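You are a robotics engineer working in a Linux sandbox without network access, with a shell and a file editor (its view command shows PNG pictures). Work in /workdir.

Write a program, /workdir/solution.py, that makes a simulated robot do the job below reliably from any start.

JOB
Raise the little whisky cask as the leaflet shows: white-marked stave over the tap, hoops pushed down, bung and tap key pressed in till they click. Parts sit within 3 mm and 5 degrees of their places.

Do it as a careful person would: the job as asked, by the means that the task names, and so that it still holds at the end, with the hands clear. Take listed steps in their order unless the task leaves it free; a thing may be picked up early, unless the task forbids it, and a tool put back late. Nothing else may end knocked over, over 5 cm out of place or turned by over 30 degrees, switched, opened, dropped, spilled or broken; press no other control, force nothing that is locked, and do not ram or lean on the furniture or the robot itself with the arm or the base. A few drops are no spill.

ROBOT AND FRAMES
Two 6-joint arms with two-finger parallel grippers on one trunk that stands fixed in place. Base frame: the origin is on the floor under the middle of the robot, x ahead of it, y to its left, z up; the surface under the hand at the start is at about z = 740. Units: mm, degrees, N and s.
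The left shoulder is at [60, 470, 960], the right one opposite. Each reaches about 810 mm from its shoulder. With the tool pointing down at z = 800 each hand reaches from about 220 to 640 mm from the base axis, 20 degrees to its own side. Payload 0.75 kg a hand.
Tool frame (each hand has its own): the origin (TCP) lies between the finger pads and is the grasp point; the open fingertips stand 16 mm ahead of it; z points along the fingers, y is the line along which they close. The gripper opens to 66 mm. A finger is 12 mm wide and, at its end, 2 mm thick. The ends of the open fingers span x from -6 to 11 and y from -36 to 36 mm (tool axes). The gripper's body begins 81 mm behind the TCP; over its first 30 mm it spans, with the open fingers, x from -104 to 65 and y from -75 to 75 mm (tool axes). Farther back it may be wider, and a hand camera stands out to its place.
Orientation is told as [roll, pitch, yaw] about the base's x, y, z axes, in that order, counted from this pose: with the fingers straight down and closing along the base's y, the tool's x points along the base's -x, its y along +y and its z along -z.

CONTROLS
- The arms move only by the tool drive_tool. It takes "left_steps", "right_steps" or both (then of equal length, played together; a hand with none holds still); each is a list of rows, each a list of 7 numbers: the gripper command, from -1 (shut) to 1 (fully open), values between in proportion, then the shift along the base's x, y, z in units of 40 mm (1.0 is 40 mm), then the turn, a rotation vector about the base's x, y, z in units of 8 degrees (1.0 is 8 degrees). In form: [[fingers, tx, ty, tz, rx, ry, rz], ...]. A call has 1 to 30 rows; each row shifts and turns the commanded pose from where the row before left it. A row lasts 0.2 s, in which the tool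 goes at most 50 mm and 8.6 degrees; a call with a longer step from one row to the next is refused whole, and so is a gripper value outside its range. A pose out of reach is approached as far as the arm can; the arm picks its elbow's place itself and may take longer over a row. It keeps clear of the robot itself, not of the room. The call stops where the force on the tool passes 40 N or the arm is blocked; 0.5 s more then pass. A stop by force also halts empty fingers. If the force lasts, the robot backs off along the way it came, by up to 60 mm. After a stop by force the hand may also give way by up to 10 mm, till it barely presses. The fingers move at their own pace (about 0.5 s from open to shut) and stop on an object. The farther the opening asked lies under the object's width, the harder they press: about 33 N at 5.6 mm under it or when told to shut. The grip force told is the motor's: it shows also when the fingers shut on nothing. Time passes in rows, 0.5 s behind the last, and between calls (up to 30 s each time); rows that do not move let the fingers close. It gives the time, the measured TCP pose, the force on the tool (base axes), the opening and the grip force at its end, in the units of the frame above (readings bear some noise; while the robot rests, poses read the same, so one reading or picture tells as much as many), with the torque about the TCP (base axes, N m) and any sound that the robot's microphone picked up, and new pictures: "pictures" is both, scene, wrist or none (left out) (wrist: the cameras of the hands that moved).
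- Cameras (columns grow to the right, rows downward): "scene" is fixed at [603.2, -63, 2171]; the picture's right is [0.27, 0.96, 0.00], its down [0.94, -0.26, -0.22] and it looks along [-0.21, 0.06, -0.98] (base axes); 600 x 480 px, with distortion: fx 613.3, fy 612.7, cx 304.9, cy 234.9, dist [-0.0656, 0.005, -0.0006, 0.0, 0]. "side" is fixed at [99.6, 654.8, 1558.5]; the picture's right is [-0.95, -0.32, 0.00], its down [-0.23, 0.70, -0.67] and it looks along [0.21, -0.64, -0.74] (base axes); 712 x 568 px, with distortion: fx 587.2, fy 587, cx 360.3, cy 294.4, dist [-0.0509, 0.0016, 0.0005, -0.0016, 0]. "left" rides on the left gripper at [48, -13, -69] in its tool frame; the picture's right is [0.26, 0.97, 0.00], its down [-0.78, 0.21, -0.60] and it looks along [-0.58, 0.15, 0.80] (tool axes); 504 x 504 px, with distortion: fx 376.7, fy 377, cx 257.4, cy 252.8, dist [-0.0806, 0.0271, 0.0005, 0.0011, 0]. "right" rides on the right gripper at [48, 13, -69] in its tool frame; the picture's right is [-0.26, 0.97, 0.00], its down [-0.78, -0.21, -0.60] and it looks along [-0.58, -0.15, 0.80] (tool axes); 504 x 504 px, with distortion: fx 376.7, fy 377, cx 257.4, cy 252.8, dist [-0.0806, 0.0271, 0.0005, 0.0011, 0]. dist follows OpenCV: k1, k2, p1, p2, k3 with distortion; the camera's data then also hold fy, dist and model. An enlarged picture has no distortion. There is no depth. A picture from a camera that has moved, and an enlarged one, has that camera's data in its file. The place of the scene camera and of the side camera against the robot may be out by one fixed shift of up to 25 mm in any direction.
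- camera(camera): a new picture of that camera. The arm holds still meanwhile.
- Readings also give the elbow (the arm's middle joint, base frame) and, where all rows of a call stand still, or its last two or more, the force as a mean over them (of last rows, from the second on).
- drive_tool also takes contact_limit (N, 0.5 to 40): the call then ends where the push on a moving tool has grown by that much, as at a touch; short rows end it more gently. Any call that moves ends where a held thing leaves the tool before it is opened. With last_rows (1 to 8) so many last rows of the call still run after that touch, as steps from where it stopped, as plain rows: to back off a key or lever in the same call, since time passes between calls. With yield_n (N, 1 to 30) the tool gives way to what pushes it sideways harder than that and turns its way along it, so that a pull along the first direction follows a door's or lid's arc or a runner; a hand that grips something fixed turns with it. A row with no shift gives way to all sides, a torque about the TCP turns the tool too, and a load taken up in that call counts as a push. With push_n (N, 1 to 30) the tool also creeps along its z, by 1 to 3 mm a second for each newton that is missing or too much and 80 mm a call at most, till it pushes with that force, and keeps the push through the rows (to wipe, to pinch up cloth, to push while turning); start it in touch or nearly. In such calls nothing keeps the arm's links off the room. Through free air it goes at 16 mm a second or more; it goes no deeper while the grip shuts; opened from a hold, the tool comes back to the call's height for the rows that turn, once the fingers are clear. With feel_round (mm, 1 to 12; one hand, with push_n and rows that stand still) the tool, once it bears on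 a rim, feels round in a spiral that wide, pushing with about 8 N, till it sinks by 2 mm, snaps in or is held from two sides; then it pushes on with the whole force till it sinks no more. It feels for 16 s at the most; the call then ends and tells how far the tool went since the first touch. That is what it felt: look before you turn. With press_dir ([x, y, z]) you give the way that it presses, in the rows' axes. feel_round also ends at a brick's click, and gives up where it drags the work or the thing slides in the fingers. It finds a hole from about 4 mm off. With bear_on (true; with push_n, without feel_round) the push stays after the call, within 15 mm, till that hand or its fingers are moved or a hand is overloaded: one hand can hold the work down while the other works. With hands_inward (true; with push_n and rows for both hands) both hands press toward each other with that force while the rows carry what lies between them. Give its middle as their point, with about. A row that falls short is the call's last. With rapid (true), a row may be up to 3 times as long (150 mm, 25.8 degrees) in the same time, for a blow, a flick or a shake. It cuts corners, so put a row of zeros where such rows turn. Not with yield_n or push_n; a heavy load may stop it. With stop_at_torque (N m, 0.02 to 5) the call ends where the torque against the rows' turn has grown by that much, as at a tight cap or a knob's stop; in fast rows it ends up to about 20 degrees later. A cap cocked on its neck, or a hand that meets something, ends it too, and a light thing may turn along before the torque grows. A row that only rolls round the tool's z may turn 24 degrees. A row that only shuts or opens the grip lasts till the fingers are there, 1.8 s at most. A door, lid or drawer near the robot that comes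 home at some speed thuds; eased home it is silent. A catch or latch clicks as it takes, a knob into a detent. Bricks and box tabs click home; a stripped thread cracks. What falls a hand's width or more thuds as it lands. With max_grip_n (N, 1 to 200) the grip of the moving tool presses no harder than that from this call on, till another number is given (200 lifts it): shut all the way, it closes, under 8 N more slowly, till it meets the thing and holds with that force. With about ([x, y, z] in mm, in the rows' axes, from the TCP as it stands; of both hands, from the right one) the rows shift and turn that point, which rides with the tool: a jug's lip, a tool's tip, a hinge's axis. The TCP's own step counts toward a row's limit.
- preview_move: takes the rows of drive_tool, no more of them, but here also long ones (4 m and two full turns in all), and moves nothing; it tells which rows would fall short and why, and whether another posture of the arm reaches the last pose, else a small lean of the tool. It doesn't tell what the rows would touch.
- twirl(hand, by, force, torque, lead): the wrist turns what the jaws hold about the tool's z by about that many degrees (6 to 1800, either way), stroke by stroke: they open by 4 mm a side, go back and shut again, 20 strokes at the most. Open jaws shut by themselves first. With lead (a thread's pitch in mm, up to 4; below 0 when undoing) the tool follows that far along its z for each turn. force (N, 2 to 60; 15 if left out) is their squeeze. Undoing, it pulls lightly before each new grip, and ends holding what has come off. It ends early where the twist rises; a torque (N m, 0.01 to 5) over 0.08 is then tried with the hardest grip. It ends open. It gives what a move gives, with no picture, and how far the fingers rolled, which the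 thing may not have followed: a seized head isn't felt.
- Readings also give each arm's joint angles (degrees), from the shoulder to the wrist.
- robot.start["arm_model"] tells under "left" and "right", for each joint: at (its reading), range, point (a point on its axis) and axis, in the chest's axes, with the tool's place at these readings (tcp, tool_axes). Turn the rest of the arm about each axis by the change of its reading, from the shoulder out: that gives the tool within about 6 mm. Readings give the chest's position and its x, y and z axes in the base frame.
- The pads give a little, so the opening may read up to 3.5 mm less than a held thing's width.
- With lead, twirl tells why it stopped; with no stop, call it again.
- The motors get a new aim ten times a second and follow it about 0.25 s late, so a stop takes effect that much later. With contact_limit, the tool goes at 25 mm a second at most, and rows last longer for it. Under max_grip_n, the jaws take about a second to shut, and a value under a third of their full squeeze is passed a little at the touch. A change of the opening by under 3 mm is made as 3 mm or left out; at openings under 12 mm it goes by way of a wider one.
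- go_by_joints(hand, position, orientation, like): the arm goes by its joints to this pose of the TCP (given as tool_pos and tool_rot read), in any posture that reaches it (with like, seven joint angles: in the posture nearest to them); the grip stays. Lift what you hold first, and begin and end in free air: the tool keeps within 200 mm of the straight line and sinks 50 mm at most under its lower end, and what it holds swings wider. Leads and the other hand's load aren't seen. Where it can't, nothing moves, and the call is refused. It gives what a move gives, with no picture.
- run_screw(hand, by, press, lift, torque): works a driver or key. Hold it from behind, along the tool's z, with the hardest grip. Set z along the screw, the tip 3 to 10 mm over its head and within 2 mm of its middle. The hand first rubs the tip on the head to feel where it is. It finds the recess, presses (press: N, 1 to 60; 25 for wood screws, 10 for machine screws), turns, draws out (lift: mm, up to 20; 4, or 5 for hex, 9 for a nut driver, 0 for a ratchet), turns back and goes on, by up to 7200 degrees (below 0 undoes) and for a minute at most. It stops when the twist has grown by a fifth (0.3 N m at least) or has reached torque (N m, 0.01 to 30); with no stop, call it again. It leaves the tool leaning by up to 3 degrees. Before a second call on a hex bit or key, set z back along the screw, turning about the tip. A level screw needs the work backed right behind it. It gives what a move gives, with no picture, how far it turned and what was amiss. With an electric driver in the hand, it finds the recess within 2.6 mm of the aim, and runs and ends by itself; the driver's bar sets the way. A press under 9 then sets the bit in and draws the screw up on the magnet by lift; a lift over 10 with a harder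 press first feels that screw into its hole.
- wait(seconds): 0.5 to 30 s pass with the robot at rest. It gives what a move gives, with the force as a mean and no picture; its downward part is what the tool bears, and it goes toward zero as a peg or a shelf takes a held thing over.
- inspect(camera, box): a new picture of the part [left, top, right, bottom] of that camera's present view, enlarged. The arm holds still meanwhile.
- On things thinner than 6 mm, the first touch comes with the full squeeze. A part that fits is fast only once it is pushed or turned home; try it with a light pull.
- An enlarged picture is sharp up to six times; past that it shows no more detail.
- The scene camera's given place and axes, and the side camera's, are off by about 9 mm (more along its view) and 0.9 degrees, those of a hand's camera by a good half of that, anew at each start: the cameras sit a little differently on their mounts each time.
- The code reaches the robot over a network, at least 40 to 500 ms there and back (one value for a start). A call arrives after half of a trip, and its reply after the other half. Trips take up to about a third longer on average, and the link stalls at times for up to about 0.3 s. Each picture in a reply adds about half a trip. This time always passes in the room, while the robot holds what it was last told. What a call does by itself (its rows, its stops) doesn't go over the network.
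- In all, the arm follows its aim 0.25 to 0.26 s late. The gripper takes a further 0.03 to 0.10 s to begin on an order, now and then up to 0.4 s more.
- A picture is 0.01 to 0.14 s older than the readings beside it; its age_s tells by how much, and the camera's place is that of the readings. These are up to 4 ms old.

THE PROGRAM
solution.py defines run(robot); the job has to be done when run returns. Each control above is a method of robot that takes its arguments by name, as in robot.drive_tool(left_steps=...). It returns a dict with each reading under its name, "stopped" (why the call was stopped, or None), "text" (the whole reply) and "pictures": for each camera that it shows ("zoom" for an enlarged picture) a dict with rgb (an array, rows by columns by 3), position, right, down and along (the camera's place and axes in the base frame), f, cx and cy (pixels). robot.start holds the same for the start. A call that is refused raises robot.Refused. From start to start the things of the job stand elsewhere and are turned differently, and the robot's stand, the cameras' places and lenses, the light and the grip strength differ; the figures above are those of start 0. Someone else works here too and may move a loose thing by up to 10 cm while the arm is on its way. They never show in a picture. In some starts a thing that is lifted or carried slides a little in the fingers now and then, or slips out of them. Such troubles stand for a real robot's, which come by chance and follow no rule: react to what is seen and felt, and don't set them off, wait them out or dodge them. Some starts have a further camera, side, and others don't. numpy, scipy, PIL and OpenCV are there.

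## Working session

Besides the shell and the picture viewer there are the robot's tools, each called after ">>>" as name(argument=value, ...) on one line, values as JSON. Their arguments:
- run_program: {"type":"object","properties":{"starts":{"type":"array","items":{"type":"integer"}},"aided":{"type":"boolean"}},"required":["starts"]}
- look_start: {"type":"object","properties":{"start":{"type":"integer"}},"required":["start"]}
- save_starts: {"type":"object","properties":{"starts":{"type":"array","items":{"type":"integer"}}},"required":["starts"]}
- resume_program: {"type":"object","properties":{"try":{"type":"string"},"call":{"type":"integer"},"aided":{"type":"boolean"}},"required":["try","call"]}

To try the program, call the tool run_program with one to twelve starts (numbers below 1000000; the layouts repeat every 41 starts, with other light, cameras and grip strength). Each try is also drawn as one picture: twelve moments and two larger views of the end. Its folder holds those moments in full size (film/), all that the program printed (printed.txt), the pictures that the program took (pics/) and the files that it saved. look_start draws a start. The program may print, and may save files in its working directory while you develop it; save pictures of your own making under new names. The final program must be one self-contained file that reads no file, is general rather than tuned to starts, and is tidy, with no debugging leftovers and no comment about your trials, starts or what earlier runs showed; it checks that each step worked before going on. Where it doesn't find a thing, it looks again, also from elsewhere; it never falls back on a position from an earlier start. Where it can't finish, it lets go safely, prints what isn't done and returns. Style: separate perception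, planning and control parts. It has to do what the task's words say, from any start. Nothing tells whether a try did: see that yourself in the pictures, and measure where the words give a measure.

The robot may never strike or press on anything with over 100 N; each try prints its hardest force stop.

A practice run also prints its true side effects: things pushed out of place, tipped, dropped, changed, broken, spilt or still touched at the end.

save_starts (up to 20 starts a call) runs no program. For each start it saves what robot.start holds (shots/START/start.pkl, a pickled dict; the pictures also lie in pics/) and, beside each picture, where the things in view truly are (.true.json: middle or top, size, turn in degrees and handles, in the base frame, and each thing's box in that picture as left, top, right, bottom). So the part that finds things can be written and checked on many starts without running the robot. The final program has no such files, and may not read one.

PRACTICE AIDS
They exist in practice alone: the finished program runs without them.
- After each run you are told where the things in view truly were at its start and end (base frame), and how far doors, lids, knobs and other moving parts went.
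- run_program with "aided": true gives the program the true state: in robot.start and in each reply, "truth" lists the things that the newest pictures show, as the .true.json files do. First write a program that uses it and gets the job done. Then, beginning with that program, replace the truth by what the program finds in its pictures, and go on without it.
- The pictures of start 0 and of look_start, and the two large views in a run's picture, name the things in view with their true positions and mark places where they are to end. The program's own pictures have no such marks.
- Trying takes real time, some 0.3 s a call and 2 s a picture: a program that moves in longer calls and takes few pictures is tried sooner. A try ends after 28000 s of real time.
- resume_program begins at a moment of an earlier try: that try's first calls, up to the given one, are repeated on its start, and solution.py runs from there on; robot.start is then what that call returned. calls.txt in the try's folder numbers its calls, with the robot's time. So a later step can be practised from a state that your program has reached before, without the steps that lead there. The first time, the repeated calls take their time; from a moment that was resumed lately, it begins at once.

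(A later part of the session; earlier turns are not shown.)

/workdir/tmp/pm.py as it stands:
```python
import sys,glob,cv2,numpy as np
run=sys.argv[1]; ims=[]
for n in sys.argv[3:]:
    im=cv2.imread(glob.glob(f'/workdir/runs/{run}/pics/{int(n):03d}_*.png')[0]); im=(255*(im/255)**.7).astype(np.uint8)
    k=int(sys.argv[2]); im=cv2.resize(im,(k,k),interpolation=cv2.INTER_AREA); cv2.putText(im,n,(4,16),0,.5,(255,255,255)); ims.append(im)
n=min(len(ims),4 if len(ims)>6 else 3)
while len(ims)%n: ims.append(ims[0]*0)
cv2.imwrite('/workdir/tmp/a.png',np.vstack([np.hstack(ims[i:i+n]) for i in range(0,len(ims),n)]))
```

View /workdir/runs/038_start311/film.png

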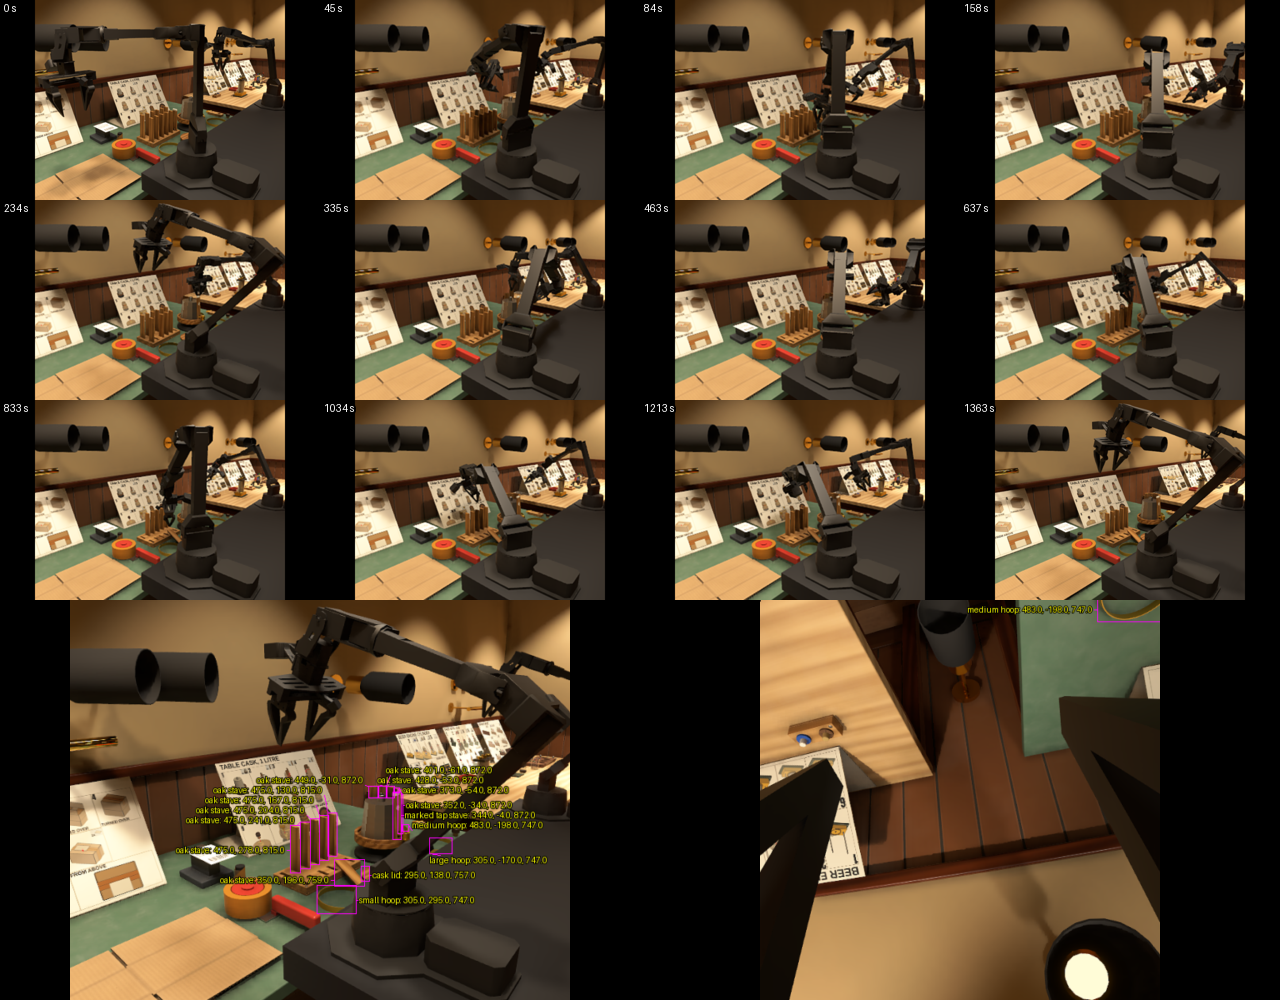

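```bash
cd /workdir && cat src/65_hands.py src/60_servo.py
```

```text
# ======================================================================================
# Control: what one hand can do
# ======================================================================================

PARKED = np.array([0, -40, 110, 0, 85, 0.0])
FIRST_LOOKS = [(0, 0), (-20, -130), (0, 140), (120, 40), (-70, 30), (80, -220), (60, 250), (0, -60), (0, 70)]


class Hand:
    """An arm with its servo and its camera.  Every look at the bench also refines its calibration."""

    def __init__(self, robot, world, arm):
        self.world, self.arm, self.partner, self.width_held = world, arm, None, 0.0
        self.servo, self.calibration, self.first_looks = Servo(robot, world, arm), Calibration(arm), collections.deque(FIRST_LOOKS)
        self.calibration.see_fingers(Shot(robot.start["pictures"][arm.hand]))

    def shoot(self):
        arm = self.arm
        self.servo.call("camera", camera=arm.hand)
        shot = Shot(self.servo.reply["pictures"][arm.hand])
        shot.pose, shot.blockers = arm.tool @ arm.mount, self.partner.arm.solids()
        cover_fingers(shot, arm.tool, arm.width)
        return shot

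    def sight(self, shot):
        """Tie a shot to the bench by the things whose places are sure; False if too little shows."""
        sure = [(thing.looks, thing.pose) for thing in self.world.things if thing.sure]
        others = [solid for thing in self.world.things if not thing.sure for solid in thing.solids()]
        doubt = float(np.clip(self.calibration.doubt(self.arm.q)[0], 1.0, 12))
        told = shot.pose
        fit = locate_camera(shot, FIXTURES + sure, others, [doubt] * 3 + [doubt / 3] * 3, 50 if doubt > 2.5 else 8)
        if fit.support < (0.68 if doubt > 2.5 else 0.5) or (fit.support - 0.25) * np.sqrt(fit.count) < 3:
            shot.pose = told
            return False
        self.calibration.see_bench(shot.pose, fit.information)
        return True

    def look(self):
        shot = self.shoot()
        self.sight(shot)
        return shot

    def room(self, shy=True, width=None):
        arm = self.arm
        load = arm.grip.local(arm.held.shape.skin) if arm.held else ()
        solids = self.world.solids([arm.held]) + [LOOSE_LAYER]
        return Room(arm, solids, width or arm.width, load, self.partner.arm if shy else None)

    def move(self, q, speed=170):
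        """To a posture through free air; the other hand makes way if it has to."""
        if not np.isfinite(q).all():
            raise Mishap("a pose is out of reach")
        if LOOSE_LAYER.gap(self.arm.tool(FINGERTIP)) < 0:
            self.back_off(standoff(self.arm.tool))
        path = find_path(self.room(shy=False), self.arm.q, q)
        if path is None:
            raise Mishap("there is no free way")
        corners = [self.arm.q] + path
        passed = np.vstack([between(a, b, 25) for a, b in zip(corners, path)])
        if (self.room().at(passed, 25) < self.room(shy=False).at(passed, 25)).any():
            if not self.partner.arm.held and min(travel(self.partner.arm.q, PARKED), travel(q, PARKED)) > 60:
                self.partner.move(PARKED)
            path = find_path(self.room(), self.arm.q, q)
            if path is None:
                raise Mishap("the other arm is in the way")
        self.servo.go(path, speed)

    def park(self):
        with contextlib.suppress(Mishap):
            self.move(PARKED)

    def reach(self, tool):
        self.move(self.arm.joints_for(tool))

    def find_the_bench(self, stand):
        """Look about from high over the table's near edge till the cask's stand shows."""
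        arm = self.arm
        for x, y in list(self.first_looks):
            self.first_looks.rotate(-1)
            self.calibration.begin_anew(stand)
            postures = view_postures(arm, (x, y, 130), (350, 390, 430), (45, 55, 65, 75))
            tools = arm.chain.tool(postures)
            faults = np.maximum(TABLE + 380 - tools.t[:, 2], 0) + np.maximum(tools.t[:, 0] - 340, 0)
            distances = np.linalg.norm(arm.stand(tools.t) - (x, y, 130), axis=1)
            costs = travel(postures, arm.q) + 50 * faults + 2000 * tools.R[:, 2, 2] + 3 * distances
            self.move(postures[costs.argmin()])
            shot = self.shoot()
            if len(self.calibration.mounts) < 3:
                self.calibration.see_fingers(Shot(self.servo.reply["pictures"][arm.hand]))
            shot.pose, shot.blockers = arm.tool @ arm.mount, []
            bench = find_bench(shot, self.world.staves)
            if bench is not None:
                arm.stand, shot.pose = bench.inverse() @ arm.stand, bench.inverse() @ shot.pose
                if self.sight(shot):
                    return
        raise Mishap("the cask's stand was not found")

    def calibrate(self):
        """Look at the bench from the postures that the calibration knows least about; the shots taken."""
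        arm, dice, shots, misses = self.arm, np.random.default_rng(1), [], 0
        for _ in range(14):
            postures = view_postures(arm, (10, 40, 120), (270, 340), (45, 60, 75))
            postures = postures[(arm.tool_at(postures).R[:, 2, 2] < -0.6) & (np.abs(postures[:, 3]) < 70)]
            postures = dice.permutation(postures)[:500]
            postures = postures[self.room(shy=False).at(postures) > 30]
            doubts = self.calibration.doubt(postures)
            if doubts.max(initial=0) < 1.3:
                break
            ways = travel(postures, arm.q)
            self.move(postures[np.argmax(np.minimum(doubts, 6) * (ways > 200) / (1200 + ways))])
            shot = self.shoot()
            if self.sight(shot):
                shots.append(shot)
            elif (misses := misses + 1) == 3:
                raise Mishap("the views of the cask's stand do not agree")
        return shots

    def take(self, thing, grip):
        """Grip a thing where it rests, after a last look at it."""
        arm, servo = self.arm, self.servo
        self.reach(standoff(thing.pose @ grip.pose))
        servo.open_to(66)
        shot, needs_two_views = self.look(), thing.shape in HOOPS and not thing.on_table
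        sighting = Sighting(None) if needs_two_views else at_rest([shot], thing, self.world.solids([thing]))
        if sighting.support > (0.6 if thing.on_table else 0.7) and sighting.count > 12:
            thing.pose = sighting.pose
        elif thing.on_table and sighting.count > 12 and sighting.support < 0.5:
            raise Mishap(f"the {thing.name} is no longer where it was")
        tool = thing.pose @ grip.pose
        servo.open_to(grip.opening)
        if thing.on_table:
            servo.line(tool.shifted(18 * EZ), 60)
            servo.settle(tool.shifted(18 * EZ), 1.2, [PAD], (1, 1, 0.2))
        servo.line(tool, 40)
        if length(arm.tool(PAD) - tool(PAD)) > 7:
            raise Mishap(f"the fingers do not get round the {thing.name}")
        servo.settle(tool, 1.0, [PAD, *grip.pose.local(thing.shape.marks[:1])], (1, 1, 0.9))
        servo.shut()
        thing.sure, self.width_held = False, arm.width if grip.rough else grip.width
        arm.held, arm.grip = thing, seated(thing.pose.inverse() @ arm.tool, grip.pose)
        self.feel()

    def feel(self):
        """Make sure by the opening that the thing is between the fingers."""
        arm = self.arm
        if arm.width < 0.2 or abs(arm.width - self.width_held + 1.5) > 3.5:
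            name, arm.held = arm.held.name, None
            raise Mishap(f"the {name} is not in the fingers")

    def carry(self, pose, speed):
        self.servo.line(pose @ self.arm.grip, speed)
        self.feel()

    def lift(self, station):
        """Bring the held thing up a station's way; False if something holds it back."""
        for pose in station.above[::-1]:
            self.carry(pose, 50)
        return length(self.arm.held.pose.t - station.above[0].t) < 7

    def lower(self, station):
        """Bring the held thing down a station's way; False if something holds it up."""
        arm, thing = self.arm, self.arm.held
        marks = arm.grip.local(thing.shape.marks)
        for pose in station.above:
            self.carry(pose, 30)
            self.servo.settle(pose @ arm.grip, 0.9 if pose is station.above[-1] else 2, marks, (1, 1, 0.4))
        for pose in station.down:
            self.carry(pose.shifted(-1.2 * EZ), 30)
            if thing.pose.t[2] - pose.t[2] > 1.5:
                self.carry(pose.shifted(-2 * EZ), 30)
            if thing.pose.t[2] - pose.t[2] > 3.5:
                return False
        return True

    def wedge_hoop(self, opening):
        """Take a tight hoop anew by its very rim, and press it on till the inner finger nears the staves' tops."""
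        arm, servo, higher = self.arm, self.servo, self.arm.tool.shifted(4 * EZ)
        arm.held = None
        servo.open_to(opening)
        servo.line(higher, 20)
        servo.settle(higher, 0.8, [PAD])
        servo.shut()
        servo.press(-14 * EZ, FINGERTIP, arm.tool(FINGERTIP)[2] - CASK_TOP - 0.5)

    def press_home(self, home, force):
        """Turn the held thing the right way round in its hole and press it down."""
        thing = self.arm.held
        upright = Pose(home.R, (*home.t[:2], thing.pose.t[2]))
        if thing.shape is KEY and angle_between(home.R[:, 0], thing.pose.R[:, 0]) > 1.5:
            self.carry(upright, 20)
        self.servo.press(-force * EZ, PAD, upright.t[2] - home.t[2] + 5)

    def let_go(self, opening):
        arm, servo = self.arm, self.servo
        arm.held = None
        with contextlib.suppress(Mishap):
            servo.open_to(max(opening, arm.width))
        self.back_off(standoff(arm.tool))
        servo.open_to(66)

    def back_off(self, tool):
        """In a straight line to this pose, or as near to it as the arm gets."""
        arm, servo = self.arm, self.servo
        if np.isfinite(arm.joints_for(tool)).all():
            servo.line(tool, 60)
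        else:
            servo.go([arm.q + servo.toward(tool)], 60)

    @contextlib.contextmanager
    def beside_the_cask(self, push):
        """Bring the shut fingers near the pose of a push, and away again afterwards."""
        waiting = waiting_pose(push, push.tool)
        self.servo.shut()
        self.reach(waiting)
        try:
            yield
        finally:
            self.back_off(waiting)

    def push_in(self, push):
        with self.beside_the_cask(push):
            for way in (5, -push.depth):
                self.servo.line(push.tool.shifted(way * push.outward), 25)

    def push_down(self, push):
        """Press on a hoop's rim.  Staves that stand over it guide the fingers' edge; else it has to miss their tops."""
        servo, tip = self.servo, push.tool.local(push.point)

        def press(inward):
            servo.press(-26 * EZ - inward * push.outward, tip, self.arm.tool(tip)[2] - push.point[2] + push.depth)

        with self.beside_the_cask(push):
            if push.point[2] < GUIDED_BELOW:
                servo.line(push.tool.shifted(4 * EZ + 3 * push.outward), 30)
                servo.settle(push.tool.shifted(4 * EZ + 3 * push.outward), 1.0, [tip], (0.3, 0.3, 1))
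                servo.line(push.tool.shifted(3.5 * EZ - 2.5 * push.outward), 25)
                return press(7)
            above = push.tool.shifted(2.5 * EZ)
            for _ in range(4):
                servo.line(above, 30)
                servo.settle(above, 0.6, [tip], (1, 1, 0.4), tries=7)
                landing = (self.arm.tool(tip) - push.point) @ push.outward
                press(0)
                stop = self.arm.tool(tip)
                if push.kind == BY_END or abs(stop[2] - CASK_TOP) > 1.8:
                    break
                out = max(landing, (stop - push.point) @ push.outward) + 1.0
                above = push.tool.shifted(out * push.outward + (stop[2] - push.point[2] + 3) * EZ)


# ======================================================================================
# Control: moving the soft arms
# ======================================================================================

class Mishap(Exception):
    """A step did not go as planned."""


ROW_UNITS = np.array([40, 40, 40, 8, 8, 8.0])
ROW_TIME = 0.2
GIVE_PER_NM = np.array([0.15, 0.135, 0.113, 0.65, 0.45, 0.62])
FRICTION = np.array([0.15, 0.13, 0.34, 0.11, 0.15, 0.14])
FRICTION_PER_SAG = np.array([0.44, 0.59, 0.13, 0.23, 0.27, 0.44])
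MM_PER_DEGREE = np.array([1, 1, 1, 4, 4, 4.0])


class Servo:
    """Drives one arm.  Its joints sag and stick, so the commanded posture (the aim) has to lead them."""

    def __init__(self, robot, world, arm):
        self.robot, self.world, self.arm = robot, world, arm
        self.aim, self.aim_known, self.fingers, self.reply = arm.q, False, 1.0, None

    def call(self, control, **arguments):
        try:
            self.reply = getattr(self.robot, control)(**arguments)
        except self.robot.Refused as refusal:
            raise Mishap(f"{control} was refused: {refusal}") from refusal
        for arm in self.world.arms if "left_tool_pos" in self.reply else ():
            arm.read(self.reply)
        self.world.clicked |= any(word in str(self.reply.get("heard")) for word in ("click", "snap"))
        trouble = self.reply.get("stopped") or next((name for name in self.reply if "out of reach" in name), None)
        if trouble:
            self.aim, self.aim_known = self.arm.q, False
            if "left the tool" in trouble:
                self.arm.held = None
            raise Mishap(trouble)

    def sag(self, q):
        tool, points, axes = self.arm.chain.links(q)
        torque = 0
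        for mass, centre, joints in ((0.8, points[..., 2, :], 2), (0.65, points[..., 3, :], 3), (0.8, tool((-5, 0, -116)), 6)):
            lever = (np.cross(centre[..., None, :] - points, -EZ) * axes).sum(-1) / 1000
            torque = torque + 9.81 * mass * lever * (np.arange(6) < joints)
        return GIVE_PER_NM * torque

    def friction(self, q):
        return FRICTION + FRICTION_PER_SAG * np.abs(self.sag(q))

    def aim_for(self, q, change=0.0):
        """The aim that lets the joints come to rest at q after moving by this change."""
        return q - self.sag(q) + self.friction(q) * np.clip(change / 0.06, -1, 1)

    def take_over(self):
        """Name the commanded pose outright, so that later rows count from a known one."""
        aim = self.aim_for(self.arm.q)
        pose = self.arm.chain.tool(aim)
        with contextlib.suppress(Mishap):
            self.call("go_by_joints", hand=self.arm.hand, position=pose.t.tolist(), orientation=angles_of(pose).tolist(),
                      like=np.insert(aim * self.arm.chain.signs, 2, 0).tolist())
            self.aim, self.aim_known = aim, True

    def play(self, aims, free=True):
        """Send these aims as rows.  Where a free move ends tells how the commanded pose has crept."""
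        arm, chain, fine, expected = self.arm, self.arm.chain, [self.aim], self.arm.q
        for aim in aims:
            step = chain.tool(fine[-1]).step_to(chain.tool(aim))
            parts = int(max(length(step[:3]) / 44, length(step[3:]) / 8.0)) + 1
            fine += list(np.linspace(fine[-1], aim, parts + 1)[1:])
            expected = expected + np.clip(0, aim - self.aim_for(expected, 1), aim - self.aim_for(expected, -1))
        poses = chain.tool(np.array(fine))
        rows = np.c_[np.full(len(fine) - 1, self.fingers), np.round(poses[:-1].step_to(poses[1:]) / ROW_UNITS, 6)]
        for first in range(0, len(rows), 30):
            self.call("drive_tool", **{arm.hand + "_steps": rows[first:first + 30].tolist()})
            self.aim = fine[min(first + 30, len(rows))]
        if free:
            surprise = arm.q - expected
            self.aim = self.aim + 0.2 * surprise / max(1, length(chain.jacobian(arm.q) @ surprise * MM_PER_DEGREE) / 5)

    def go(self, postures, speed):
        """Through these postures at about this speed (mm/s), easing in and out of each."""
        if not np.isfinite(postures).all():
            raise Mishap("a pose is out of reach")
        if not self.aim_known:
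            self.take_over()
        aims, here = [], self.arm.q
        for q in postures:
            poses = self.arm.chain.tool(np.linspace(here, q, 9))
            steps = poses[:-1].step_to(poses[1:]) * 8
            needed = max(np.linalg.norm(steps[:, :3], axis=1).max() / (speed * ROW_TIME),
                         np.linalg.norm(steps[:, 3:], axis=1).max() / min(7.5, speed / 12))
            pace = np.r_[0.25, 0.65, np.ones(int(needed - 0.8)), 0.65, 0.25] if needed > 1.8 else np.array([0.3, 0.7])
            aims += list(self.aim_for(here + np.outer(np.cumsum(pace) / pace.sum(), q - here), q - here))
            here = q
        self.play(aims + aims[-1:])

    def line(self, tool, speed):
        """In a straight line to a true tool pose."""
        start = self.arm.tool
        step = start.step_to(tool)
        shares = np.linspace(0, 1, int(length(step[:3]) / 18 + length(step[3:]) / 12) + 2)[1:]
        self.go(self.arm.joints_for(start.moved(np.outer(shares, step)), -2), speed)

    def toward(self, tool, limit=np.inf):
        """The change of the joints that takes the tool toward a pose, by at most limit (mm)."""
        J = self.arm.jacobian() * MM_PER_DEGREE[:, None]
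        miss = self.arm.tool.step_to(tool) * MM_PER_DEGREE
        return np.linalg.solve(J.T @ J + np.eye(6), J.T @ miss * min(1, limit / max(length(miss), 1e-6)))

    def settle(self, tool, tolerance, points=((0, 0, 0),), weights=(1, 1, 0.5), tries=5):
        """Correct what is left of a move, till these points of the tool's frame are near enough."""
        for _ in range(tries):
            if np.linalg.norm((tool(points) - self.arm.tool(points)) * weights, axis=1).max() < tolerance:
                break
            change = 0.9 * self.toward(tool, 6)
            self.play([self.aim_for(self.arm.q + change, change)] * 2)

    def press(self, force, point, depth):
        """Push a point of the tool's frame down by depth, with up to this force; a click ends the push."""
        arm, start = self.arm, self.arm.tool
        share = sunk = gained = felt = 0.0
        with contextlib.suppress(Mishap):
            for _ in range(14):
                q = arm.joints_for(start.shifted(-sunk * EZ), -5)
                q = q if np.isfinite(q).all() else arm.q
                J = arm.jacobian(point)[:3]
                give = GIVE_PER_NM * (J.T @ force) / RAD / 1000
                share += min((depth - sunk - gained) / -(J @ give)[2], 0.4, 1 - felt)
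                share = np.clip(share, 0.05, 1.9)
                aim = self.aim_for(q, 0.3 * give) + share * give
                self.play(np.linspace(self.aim, aim, 4)[1:], free=False)
                gained = start(point)[2] - arm.tool(point)[2] - sunk
                sunk, felt = sunk + gained, -self.reply[arm.hand + "_ft_force"][2] / force[2]
                if self.world.clicked or sunk > depth - 0.8 or ((felt > 0.93 or share > 1.8) and gained < 0.5):
                    break
            self.play(np.linspace(self.aim, self.aim_for(arm.q), 4)[1:], free=False)

    def set_fingers(self, command, rows):
        """Work the fingers, with the joints' springs at ease."""
        if self.fingers != command:
            self.fingers = command
            self.play([self.aim_for(self.arm.q)] * rows, free=False)

    def open_to(self, width):
        self.set_fingers(min(width / 33 - 1, 1.0), 2)

    def shut(self):
        self.set_fingers(-1.0, 3)
```

```bash
cd /workdir && python3 - <<'E'
L=[l.split() for l in open('runs/038_start311/calls.txt')]
import glob,os
pics={int(os.path.basename(f)[:3]):os.path.basename(f) for f in glob.glob('runs/038_start311/pics/*.png')}
print(sorted(pics.values())[:8], len(pics))
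k=0
out=[]
for l in L:
    if l[3]=='camera':
        k+=1
        if 560<float(l[1])<960: out.append(f"{l[0]}@{float(l[1]):.0f}:{pics.get(k)[:5]}")
print(' '.join(out))
print([l for l in L if len(l)>4][:10])
E
```

```text
['000_side.png', '005_left.png', '010_right.png', '013_right.png', '015_right.png', '018_right.png', '020_right.png', '023_right.png'] 203Traceback (most recent call last):
  File "<stdin>", line 10, in <module>
TypeError: 'NoneType' object is not subscriptable
```

```bash
cd /workdir && cat src/55_routes.py
```

```text
# ======================================================================================
# Planning: grips, and routes from station to station
# ======================================================================================

FINGER_FACE = np.vstack([np.linspace((8, 0, 16.4), (17.6, 0, -31), 100), np.linspace((-1.7, 0, 16.4), (-18.9, 0, -31), 100)])
HOOP_BITE = 10.0

# A rough grip catches a thing by its corners, which only does for moving it about on the table.
Grip = collections.namedtuple("Grip", "pose width opening cost rough", defaults=[False])


def pinches(edge, up, across, tilts, bite, width, opening, cost=0.0):
    """Grips that close along across over an edge.  The fingers lean by each tilt and reach bite below the edge."""
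    along, grips = np.cross(across, up), []
    for tilt, side in itertools.product(tilts, (1, -1)):
        R = axes_from(turn(across * tilt) @ -up, side * across)
        heights, offsets = FINGER_FACE @ R.T @ up, FINGER_FACE @ R.T @ along
        touching = offsets[heights < heights.min() + bite]
        origin = edge - up * (heights.min() + bite) - along * (touching.min() + touching.max()) / 2
        grips.append(Grip(Pose(R, origin), width, opening, cost + 0.6 * (tilt / 60) ** 2))
    return grips


def fits_round(shape, grip):
    """Whether the open fingers of a grip keep clear of the shape."""
    faces = grip.pose(np.vstack([FINGER_FACE + side * grip.opening / 2 * EY for side in (-1, 1)]))
    return min(solid.gap(faces).min() for solid in shape.solids) > 1.5


@functools.cache
def grips_for(shape):
    """The ways to hold a shape; a grip's pose is the tool's in the shape's frame."""
    if shape is STAVE:
        bites = (14, 20, 0), (10.5, 18, 0.4), (7.5, 16, 1.0)
        spots = [(0, span(65, 5))] + [(x, np.r_[-65:-34:5, 35:66:5]) for x in (-3.5, 3.5)]
        by_top = [pinches((x, 0, STAVE.LENGTH), EZ, EY, tilts, bite, STAVE.THICKNESS, opening, cost + abs(x) / 10)
                  for bite, opening, cost in bites for x, tilts in spots]
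        by_edges = [pinches((0, 4.5 * side, z), side * EY, EX, span(40, 20), 7.5, width, width + 14, cost)
                    for side in (-1, 1) for z, width, cost in ((124, 28, 3), (95, 29, 3), (45, 31, 4))]
        return sum(by_top + by_edges, [])
    if shape is LID:
        return pinches(LID.TOP * EZ, EZ, EY, span(50, 10), 13.5, 2 * LID.COLLAR, 48)
    if shape is BUNG:
        head = (BUNG.SHANK + BUNG.BEVEL) / 2 * EZ
        spots = (BUNG.TOP * EZ, EZ, 13.5, 0), (head + BUNG.RADIUS * EX, EX, 20, 1)
        return [grip for (edge, up, bite, cost), (opening, more) in itertools.product(spots, ((44, 0), (35, 1)))
                for grip in pinches(edge, up, EY, span(50, 10), bite, 2 * BUNG.RADIUS, opening, cost + more)]
    if shape is KEY:
        up = KEY.rests[0].R[2]
        lying = [pinches(KEY.middle + KEY.THICKNESS / 2 * EY, up, EX, (-40, -20, 0, 20, 30, 35, 38, 41, 44, 47, 49), 7.5,
                         KEY.WIDTH, opening, cost) for opening, cost in ((52, 0), (43, 1))]
        by_shank = pinches((0, 5, 7.5), up, EX, span(45, 15), 11, 10, 22, 2)
        by_ends = pinches((0, 0, KEY.TOP / 2), up, np.cross(EX, up), span(45, 15), 7, KEY.TOP, 48, 4)
        standing_up = pinches(KEY.TOP * EZ, EZ, EX, span(45, 5), 12, KEY.WIDTH, 52)
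        spots = [((0, 5, 6), yaw, 11, 10, 33) for yaw in (-35, -18, 18, 35)]
        spots += [((16 * side, 3, 31), 90 - side * yaw, 7.5, 16, 35) for side in (-1, 1) for yaw in (0, 18, 35)]
        aslant = [grip._replace(rough=True) for spot, yaw, *sizes in spots
                  for grip in pinches(spot, up, turn(yaw * up) @ EX, span(60, 15), *sizes, 8) if fits_round(KEY, grip)]
        return sum(lying, []) + by_shank + by_ends + standing_up + aslant
    up, outward = turn(-LEAN * EY) @ EZ, turn(-LEAN * EY) @ EX
    return pinches((shape.top_radius, 0, shape.HEIGHT), up, outward, span(50, 10), HOOP_BITE, shape.WALL, 14)


def seated(grip, meant):
    """A grip once the pads have squared and centred the thing; along them it stays as it was."""
    step = Pose().step_to(meant.inverse() @ grip)
    return meant @ Pose().moved(step * (1, 0, 1, 0, 1, 0))


class Station:
    """Where a thing can be let go: its poses on the way there, first in free air and then in touch."""

    def __init__(self, above, down):
        self.above, self.down, self.way, self.pose = above, down, above + down, down[-1]


def groove_station(place, pose=None):
    lift = 40 if place == 0 else 21
    down = [stave_seat(place, lift, -2, 3), stave_seat(place, 0, -2, 3), stave_seat(place)] if pose is None else [pose]
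    return Station([stave_seat(place, lift, 13, 3), stave_seat(place, lift, 3, 3)], down)


def way_out(thing, solids):
    """The least level shift after which a thing on the table has nothing over it."""
    skin = thing.pose(thing.shape.skin)
    near = [solid for solid in solids if solid.gap(thing.centre) < 170]
    for reach in range(0, 73, 8):
        ways = np.array([reach * heading(angle) for angle in range(0, 360, 30)])
        points = skin + (ways[:, None] + np.outer((8, 30, 45, 60, 75), EZ))[:, :, None]
        room = np.min([solid.gap(points).min(-1) for solid in near] + [np.full(points.shape[:2], 20)], axis=0)
        room = np.minimum(room[:, 1:].min(1), room[:, 0] + (4 if reach else np.inf))
        if room.max() > (6 if reach else 2):
            return ways[room.argmax()]
    return np.zeros(3)


def stations_at(shape, pose, aside=np.zeros(3)):
    """The stations for a thing that rests in this pose, one for each of its symmetries."""
    if shape is STAVE and groove_place(pose) is not None:
        return [groove_station(groove_place(pose), pose)]
    over_cask = shape in HOOPS and length(pose.t[:2]) < 60
    lift = max(52, CASK_TOP + 25 - pose.t[2]) if over_cask else 52
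    heights = (lift, 8) if aside.any() else (lift,)
    return [Station([same.shifted(aside + height * EZ) for height in heights], [same]) for same in alike(shape, pose)]


def home_stations(thing):
    """The stations from which a thing gets to its home."""
    def station(pose):
        if thing.shape in HOOPS:
            pose = Pose(pose.R, (0, 0, CASK_TOP + 2 + HOOP_BITE - thing.shape.HEIGHT))
            return Station([pose.shifted(26 * EZ), pose.shifted(8 * EZ)], [pose])
        depth = {LID: LID.UNDERSIDE, BUNG: BUNG.SHANK, KEY: KEY.SHANK}[thing.shape]
        poses = [pose.shifted((depth + height) * EZ) for height in (20, 4, -7.5)]
        return Station(poses[:2], poses[2:])

    if thing.shape is STAVE:
        return [groove_station(groove_place(thing.home))]
    return [station(pose) for pose in alike(thing.shape, thing.home)]


def varied(world, thing, station, misses):
    """A station's way after so many misses.  A stave keeps off its neighbours, and if need be shoulders them aside."""
    along, inward, _ = station.pose.R.T
    place = groove_place(station.pose) if thing.shape is STAVE else None
    if place is None:
        shift = 2 * heading(90 * misses) * (misses > 1)
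        return Station(*([pose.shifted(shift) for pose in poses] for poses in (station.above, station.down)))
    neighbours = {groove_place(other.pose): other.pose for other in world.staves if other.pose and other is not thing}
    aside = np.mean([stave_seat(k).local(neighbours[k % 12].t)[0] if k % 12 in neighbours else 3 * (k - place)
                     for k in (place - 1, place + 1)])
    sway = np.array([0, 1, -1, 0] if misses else [0]) * (1.5 + 0.5 * misses) * (-1) ** misses
    touching = [station.down[0].shifted((aside + x) * along + min(misses, 1.5) * inward) for x in sway]
    return Station([pose.shifted(aside * along) for pose in station.above], touching + station.down[1:])


def standoff(tool):
    """Where the empty hand waits, wide open, before it goes in to this pose."""
    back = tool.shifted(-22 * tool.R[..., 2])
    return back.shifted(np.maximum(tool.t[..., 2] + 30 - back.t[..., 2], 62 - back(FINGERTIP)[..., 2])[..., None] * EZ)


def strain(q):
    """A cost for postures near the joints' limits."""
    return (np.maximum(0, 1 - np.minimum(q - JOINT_LOW, JOINT_HIGH - q) / 25) ** 2).sum(-1)


@functools.cache
def grip_table(shape):
    poses, *numbers = zip(*grips_for(shape))
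    return Pose.stack(poses), *np.array(numbers, float)


def grip_costs(arm, shape, station, solids):
    """What each grip costs this arm at a station: infinite if out of reach or without room."""
    poses, widths, openings, costs, roughs = grip_table(shape)
    tools = [pose @ poses for pose in station.way]
    waiting = standoff(tools[-1])
    halfway = Pose(waiting.R, (waiting.t + 2 * tools[-1].t) / 3)
    postures = arm.joints_for(Pose.stack([*tools, halfway, waiting]), 4)
    flatness = np.maximum(waiting.R[:, 2, 2] + np.cos(65 * RAD), 0)
    cramp = np.maximum(6 - arm.plate_gap(postures[-3]), 0) ** 2
    costs = np.nan_to_num(costs / 2 + 0.4 * strain(postures).max(0) + 12 * flatness + 0.06 * cramp, nan=np.inf)
    costs[(roughs > 0) & (station.pose.t[2] > 30)] = np.inf
    for width, opening in set(zip(widths, openings)):
        least = np.where(np.isfinite(costs) & (widths == width) & (openings == opening), 8.0, np.nan)
        for stage, gap, less in ((-3, opening, 0), (-3, width, -0.5), (-2, opening, 0), (-1, 66, 3), (0, width, 2)):
            some = np.flatnonzero(least > 0.7)
            if len(some):
                room = Room(arm, solids, gap).at(postures[stage, some], 8, tips_on_table=True)
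                least[some] = np.minimum(least[some], room - less)
        costs += np.where(least <= 0.7, np.inf, 0.1 * np.fmax(4 - least, 0) ** 2)
    return costs


def distrust(arm, thing, station):
    """A cost for the grips at a station that are like those with which this arm has failed."""
    tools = station.pose @ grip_table(thing.shape)[0]
    return sum(np.exp(-(((tools.R - failed.R) / 0.6) ** 2).sum((1, 2)) - (((tools.t - failed.t) / 50) ** 2).sum(1))
               for culprit, failed in thing.failed_grips if culprit is arm)


Move = collections.namedtuple("Move", "arm grip start end")


def cheapest_route(arms, shape, starts, relays, goals, costs_at):
    """(cost, moves) from a start to a goal, by way of relays if need be.  Each of them is a list of stations."""
    stops = [starts, *relays, goals]
    tables = [np.array([[costs_at(arm, station) for arm in arms] for station in stop]) for stop in stops]
    least = np.array([table.min(0).ravel() for table in tables])
    pairs = least[:, None] + least[None]
    total, previous = dijkstra(pairs.min(2) + 2, indices=0, return_predecessors=True)
    here, moves = len(stops) - 1, []
    while previous[here] >= 0:
        arm, grip = divmod(pairs[previous[here], here].argmin(), len(grips_for(shape)))
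        start, end = (stops[k][tables[k][:, arm, grip].argmin()] for k in (previous[here], here))
        moves.insert(0, Move(arms[arm], grips_for(shape)[grip], start, end))
        here = previous[here]
    return total[-1], moves


def table_relays(world, thing):
    """Free spots on the table, handy for both arms, where a thing can be laid down to be taken anew."""
    shape, solids = thing.shape, world.solids([thing])
    rest = max(shape.rests, key=lambda rest: rest.R[2] @ thing.pose.R[2])
    radius, apart, count = (20, 35, 36) if shape is STAVE else (max(np.linalg.norm(shape.skin[:, :2], axis=1).max(), 42), 70, 7)
    spots = grid(np.arange(radius - 185, 232 - radius, 8), np.arange(radius - 350, 390 - radius, 8), [0])
    for solid in solids:
        spots = spots[solid.gap(spots + solid.centre * EZ) > radius + 8]
    spots = spots[sorted(set(peaks(-cdist(spots, world.shoulders()).max(1), spots, apart, count)))] if len(spots) else spots
    poses = [standing(*spot, yaw) @ rest for spot in spots for yaw in range(0, 360, 360 if shape.is_round(rest) else 30)]
    return [stations_at(shape, pose) for pose in poses if all(solid.gap(pose(shape.skin)).min() > 4 for solid in solids)]


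def upright_relays(world, stave):
    """The free places in the groove and slots in the rack."""
    taken = np.array([other.pose.t for other in world.staves if other.pose is not None] + [stave_seat(0).t])
    stations = [groove_station(place) for place in range(12)]
    slots = [RACK_POSE @ RACK.slot(index) for index in range(12) if stave.on_table]
    stations += [Station([slot.shifted(height * EZ) for height in (45, 20)], [slot.shifted(11 * EZ), slot]) for slot in slots]
    return [[station] for station in stations if cdist([station.pose.t], taken).min() > 18]


def route_home(world, thing, arms):
    """The moves that bring a thing from where it rests to its home."""
    solids = world.solids([thing]) + ([] if thing.on_table else [LOOSE_LAYER])
    starts = stations_at(thing.shape, thing.pose, way_out(thing, solids) if thing.on_table else np.zeros(3))
    goals = home_stations(thing)

    @functools.cache
    def costs_at(arm, station):
        return grip_costs(arm, thing.shape, station, solids) + distrust(arm, thing, station)

    relays = upright_relays(world, thing) if thing.shape is STAVE else []
    cost, moves = cheapest_route(arms, thing.shape, starts, relays, goals, costs_at)
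    if cost > 5 and thing.on_table:
        cost, moves = cheapest_route(arms, thing.shape, starts, relays + table_relays(world, thing), goals, costs_at)
    return moves


def pressing_move(world, thing):
    """The arm, the grip and the way round in which a thing that stands in its hole is best pressed home."""
    solids, options = world.solids([thing]) + [LOOSE_LAYER], []
    slants = 8 * (1 + grip_table(thing.shape)[0].R[:, 2, 2])
    for start, arm in itertools.product(stations_at(thing.shape, thing.pose), world.arms):
        home = max(alike(thing.shape, thing.home), key=lambda pose: pose.R[:, 0] @ start.pose.R[:, 0])
        end = Station([start.pose], [home])
        costs = np.maximum(*(grip_costs(arm, thing.shape, station, solids) for station in (start, end)))
        costs += slants + distrust(arm, thing, start)
        options.append((costs.min(), Move(arm, grips_for(thing.shape)[costs.argmin()], start, end)))
    cost, move = min(options, key=lambda option: option[0])
    return move if np.isfinite(cost) else None


def stave_order(world, marked):
    """The (stave, place) pairs in an order in which the arms can reach them all.

    The ring is taken apart in thought, the handiest place first, and raised the other way round.
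    """
    arms = world.arms
    slots = {stations_at(STAVE, stave.pose)[0]: stave for stave in world.staves if stave is not marked}
    at_slots = {(arm, station): grip_costs(arm, STAVE, station, world.solids([stave]))
                for station, stave in slots.items() for arm in arms}
    for costs in at_slots.values():
        costs += 0.007 * np.isfinite(costs).sum()
    grooves, filled, order = [groove_station(place) for place in range(12)], set(range(12)), []

    @functools.cache
    def at_groove(arm, place, neighbours):
        solids = world.solids() + [STAVE.solids[0].placed(stave_seat(other)) for other in neighbours]
        return grip_costs(arm, STAVE, grooves[place], solids)

    def costs_at(arm, station):
        if station in slots:
            return at_slots[arm, station]
        place = grooves.index(station)
        return at_groove(arm, place, frozenset(others & {(place + side) % 12 for side in (-1, 1)}))

    for _ in range(11):
        options = []
        for place in filled - {0}:
            others = filled - {place}
            relays = [[grooves[free]] for free in range(12) if free not in filled]
            cost, moves = cheapest_route(arms, STAVE, list(slots), relays, [grooves[place]], costs_at)
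            beside = sum((place + side) % 12 in others for side in (-1, 1))
            options.append((cost + 0.6 * (place < 6) + 0.3 * beside, place, moves))
        _, place, moves = min(options, key=lambda option: option[0])
        order.append((slots.pop(moves[0].start if moves else next(iter(slots))), place))
        filled.remove(place)
    return [(marked, 0)] + order[::-1]
```

```bash
cd /workdir && python3 - <<'E'
L=[l.split() for l in open('runs/038_start311/calls.txt')]
import glob,os
pics=sorted(os.path.basename(f) for f in glob.glob('runs/038_start311/pics/*.png') if not os.path.basename(f).startswith('000'))
cams=[l for l in L if l[3]=='camera']
print(len(pics),len(cams))
print(' '.join(f"{l[0]}@{float(l[1]):.0f}:{p[:5]}" for l,p in zip(cams,pics) if 480<float(l[1])<960))
E
cat tmp/dev.py
```

```text
202 202
249@483:287_l 256@496:295_l 259@506:298_r 269@518:309_l 271@519:311_r 287@539:327_l 289@541:329_r 306@560:347_l 308@562:349_r 328@585:370_l 330@586:372_r 351@610:394_l 353@611:396_r 382@656:426_l 384@662:428_l 386@666:430_l 388@669:432_r 390@674:435_l 392@677:437_r 394@680:439_l 396@685:441_r 398@690:443_l 400@695:445_l 402@698:447_r 404@703:449_r 406@707:451_l 408@711:454_l 410@717:456_l 412@720:458_r 414@723:460_l 416@727:462_l 418@731:464_r 420@734:466_l 422@739:468_l 424@745:470_r 426@749:473_r 428@751:475_l 431@763:478_l 433@768:480_r 435@774:482_l 437@780:484_r 439@784:486_l 441@788:489_r 443@792:491_l 445@796:493_l 447@801:495_r 449@806:497_l 452@818:500_r 454@825:502_l 456@829:504_l 458@834:507_l 461@844:510_r 464@852:513_r 466@856:515_l 468@860:517_l 470@864:519_l 472@868:521_l 474@872:523_r 476@877:525_l 478@881:528_l 480@887:530_l 482@891:532_l 484@895:534_l 486@900:536_l 489@908:539_r 491@912:541_l 493@916:543_r 495@922:545_r 497@928:548_r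 499@931:550_l 501@936:552_l 503@940:554_r 505@944:556_r 507@946:558_l 509@950:560_l 511@953:562_l 513@960:564_l
import os,glob,pickle,json,time,sys
os.environ['OMP_NUM_THREADS']='1'; os.environ['OPENBLAS_NUM_THREADS']='1'
for f in sorted(glob.glob('/workdir/src/[0-9]*.py')): exec(compile(open(f).read(),f,'exec'))
np.set_printoptions(precision=2,suppress=True,linewidth=200)
def start_of(s): return pickle.load(open(f'/workdir/shots/{s%41}/start.pkl','rb'))
def canvas(shot,scale=1): return cv2.resize((255*(shot.rgb[...,::-1]/255)**0.7).astype(np.uint8),None,fx=scale,fy=scale,interpolation=cv2.INTER_CUBIC)
def dots(im,uv,scale=1,col=(0,255,255)):
    for p in uv:
        q=((p+.5)*scale-.5)
        if abs(q).max()<5000: cv2.circle(im,(int(round(q[0]*8)),int(round(q[1]*8))),6,col,-1,cv2.LINE_AA,3)
    return im
def montage(ims,n,f='/workdir/tmp/a.png'):
    ims=list(ims)
    while len(ims)%n: ims.append(np.zeros_like(ims[0]))
    cv2.imwrite(f,np.vstack([np.hstack(ims[i:i+n]) for i in range(0,len(ims),n)]))
MARKED=pickle.load(open('/workdir/tmp/marked.pkl','rb'))
LAYOUTS={}
for _s,_m in sorted(MARKED.items()): LAYOUTS.setdefault(tuple(_m),_s)
def ideal_world(s):
    w=World(start_of(s))
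    for a in w.arms: a.stand=standing(*(MARKED[s%41]-(11,135.9)),TABLE).inverse(); a.mount=a.chain.tool(a.q).inverse()@Shot(start_of(s)['pictures'][a.hand]).pose
    return w
def load(run):
    out=[]
    with open(glob.glob(f'/workdir/runs/{run}')[0]+'/log.pkl','rb') as f:
        try:
            while True: out.append(pickle.load(f))
        except (EOFError,pickle.UnpicklingError): pass
    return out
def shots_of(run,lo=0,hi=1e9):
    res=[]
    for kind,n,d in load(run):
        if kind=='shot' and lo<=n<=hi:
            if 'jpg' in d:
                sh=Shot(dict(d['pic'],rgb=cv2.imdecode(d['jpg'],1)[...,::-1])); sh.pose=Pose(*d['pose']); cover_fingers(sh,Pose(*d['tool']),d['width']); sh.blockers=[Solid(c,p.astype(float)) for c,p in d['blockers']]
            else: sh=Shot(d['pic']); sh.pose=Pose(*d['pose']); sh.free=np.unpackbits(d['free'])[:504*504].reshape(504,504)
            sh.d=d; sh.n=n; res.append(sh)
    return res
def topview(shots,z=5,box=(-230,280,-400,400),res=1.0):
    xs=np.arange(box[1],box[0],-res); ys=np.arange(box[3],box[2],-res); P=grid(xs,ys,[z]); best=np.zeros(len(P)); out=np.zeros((len(P),3),np.uint8)
    for sh in shots:
        ok=sh.shows(P); sol=FIXTURE_SOLIDS+[STAVE.solids[0].placed(Pose(*p)) for n,p,_ in sh.d['things'] if n=='stave' and p]
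        ok[ok]=unhidden(P[ok],sh.pose.t,[s for s in sol]); d=P-sh.pose.t; w=ok*(-d[:,2])/np.linalg.norm(d,axis=1)**3; take=w>best
        uv=np.round(sh.project(P[take])).astype(int); out[take]=canvas(sh)[uv[:,1],uv[:,0]]; best[take]=w[take]
    return out.reshape(len(xs),len(ys),3)
def zooms_of(run):
    res=collections.defaultdict(list)
    for kind,n,d in load(run):
        if kind=='zoom': sh=Shot(d['pic']); sh.pose=Pose(*d['pose']); sh.d=d; res[d['name']].append(sh)
    return res
def small(im,k): return cv2.resize(im,(k,k),interpolation=cv2.INTER_AREA)
def pfit(shots,model,p0,reaches=(14,10,7,5,4,3,3),sd=3,slack=.4,show=True):
    """model(p,eye)->visible edges (bench frame); each view may shift a bit"""
    p=np.r_[p0,np.zeros(3*len(shots))].astype(float); n=len(p0); prior=np.r_[np.broadcast_to(1/np.array(sd,float),n),np.full(3*len(shots),3/slack)]; q0=p.copy()
    for reach in reaches:
        rows=[];rhs=[]
        for i,sh in enumerate(shots):
            def f(p): e,_=model(p[:n],sh); e=e.copy(); e[:,:3]+=p[n+3*i:n+3*i+3]; return e
            e=f(p); vis=model(p[:n],sh)[1]&sh.shows(e[:,:3]); px,nr=sh.edge_normals(e); off,found=sh.find_edges(px,nr,reach,1.0); ok=vis&found
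            J=np.stack([((sh.project(f(p+.01*d)[:,:3])-px)*nr).sum(1)*100 if k<n or 0<=k-n-3*i<3 else np.zeros(len(e)) for k,d in enumerate(np.eye(len(p)))],1)
            rows.append(J[ok]); rhs.append(off[ok])
        J=np.vstack(rows); b=np.concatenate(rhs); d=np.zeros(len(p))
        for sc in (reach,reach/2,reach/3,reach/4):
            w=1/(1+((b-J@d)/sc)**2)**2; d=np.linalg.solve(J.T@(J*w[:,None])+np.diag(prior**2),J.T@(w*b)-prior**2*(p-q0))
        p+=d
    ims=[]
    for i,sh in enumerate(shots):
        e,vis=model(p[:n],sh); ims.append(dots(canvas(sh),sh.project(e[vis,:3]+p[n+3*i:n+3*i+3])))
    if show: print(p[:n].round(2),'support',(np.abs(b-J@d)<1.5).mean().round(2),'shifts',np.linalg.norm(p[n:].reshape(-1,3),axis=1).round(1))
    return p[:n],ims
def lathe_model(rings,solids,x,y,sh,sides=()):
    eye=sh.pose.t-(x,y,0); e=np.vstack([circle(r,z,48) for r,z in rings]+[flanks(r,a,b,eye,6) for r,a,b in sides]); vis=unhidden(e[:,:3],eye,solids); e[:,:2]+=(x,y); return e,vis
def pic_shot(run,n,origin,things,others=()):
    """a shot of a final-build run, tied to the bench by these (shape,pose) things"""
    f=glob.glob(f'/workdir/runs/{run}/pics/{n:03d}_*.png')[0]; pic=json.load(open(f[:-3]+'json')); pic['rgb']=cv2.imread(f)[...,::-1]
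    sh=Shot(pic); sh.pose=standing(*origin,TABLE).inverse()@sh.pose; hand='left' if 'left' in f else 'right'
    s0=start_of(0); mount=pose_from_reading(s0[hand+'_tool_pos'],s0[hand+'_tool_rot']).inverse()@Shot(s0['pictures'][hand]).pose
    cover_fingers(sh,sh.pose@mount.inverse(),66); sh.blockers=[]; sh.n=n
    sh.fit=locate_camera(sh,FIXTURES+things,list(others),[12]*3+[4]*3,50)
    if sh.fit.support>.5: sh.fit=locate_camera(sh,FIXTURES+things,list(others),[5]*3+[2]*3,8)
    return sh
```

```bash
cd /workdir && python3 tmp/pm.py 038_start311 420 287 295 298 309 311 327 329 347 349 394 396 426
```

```text
(no output)
```

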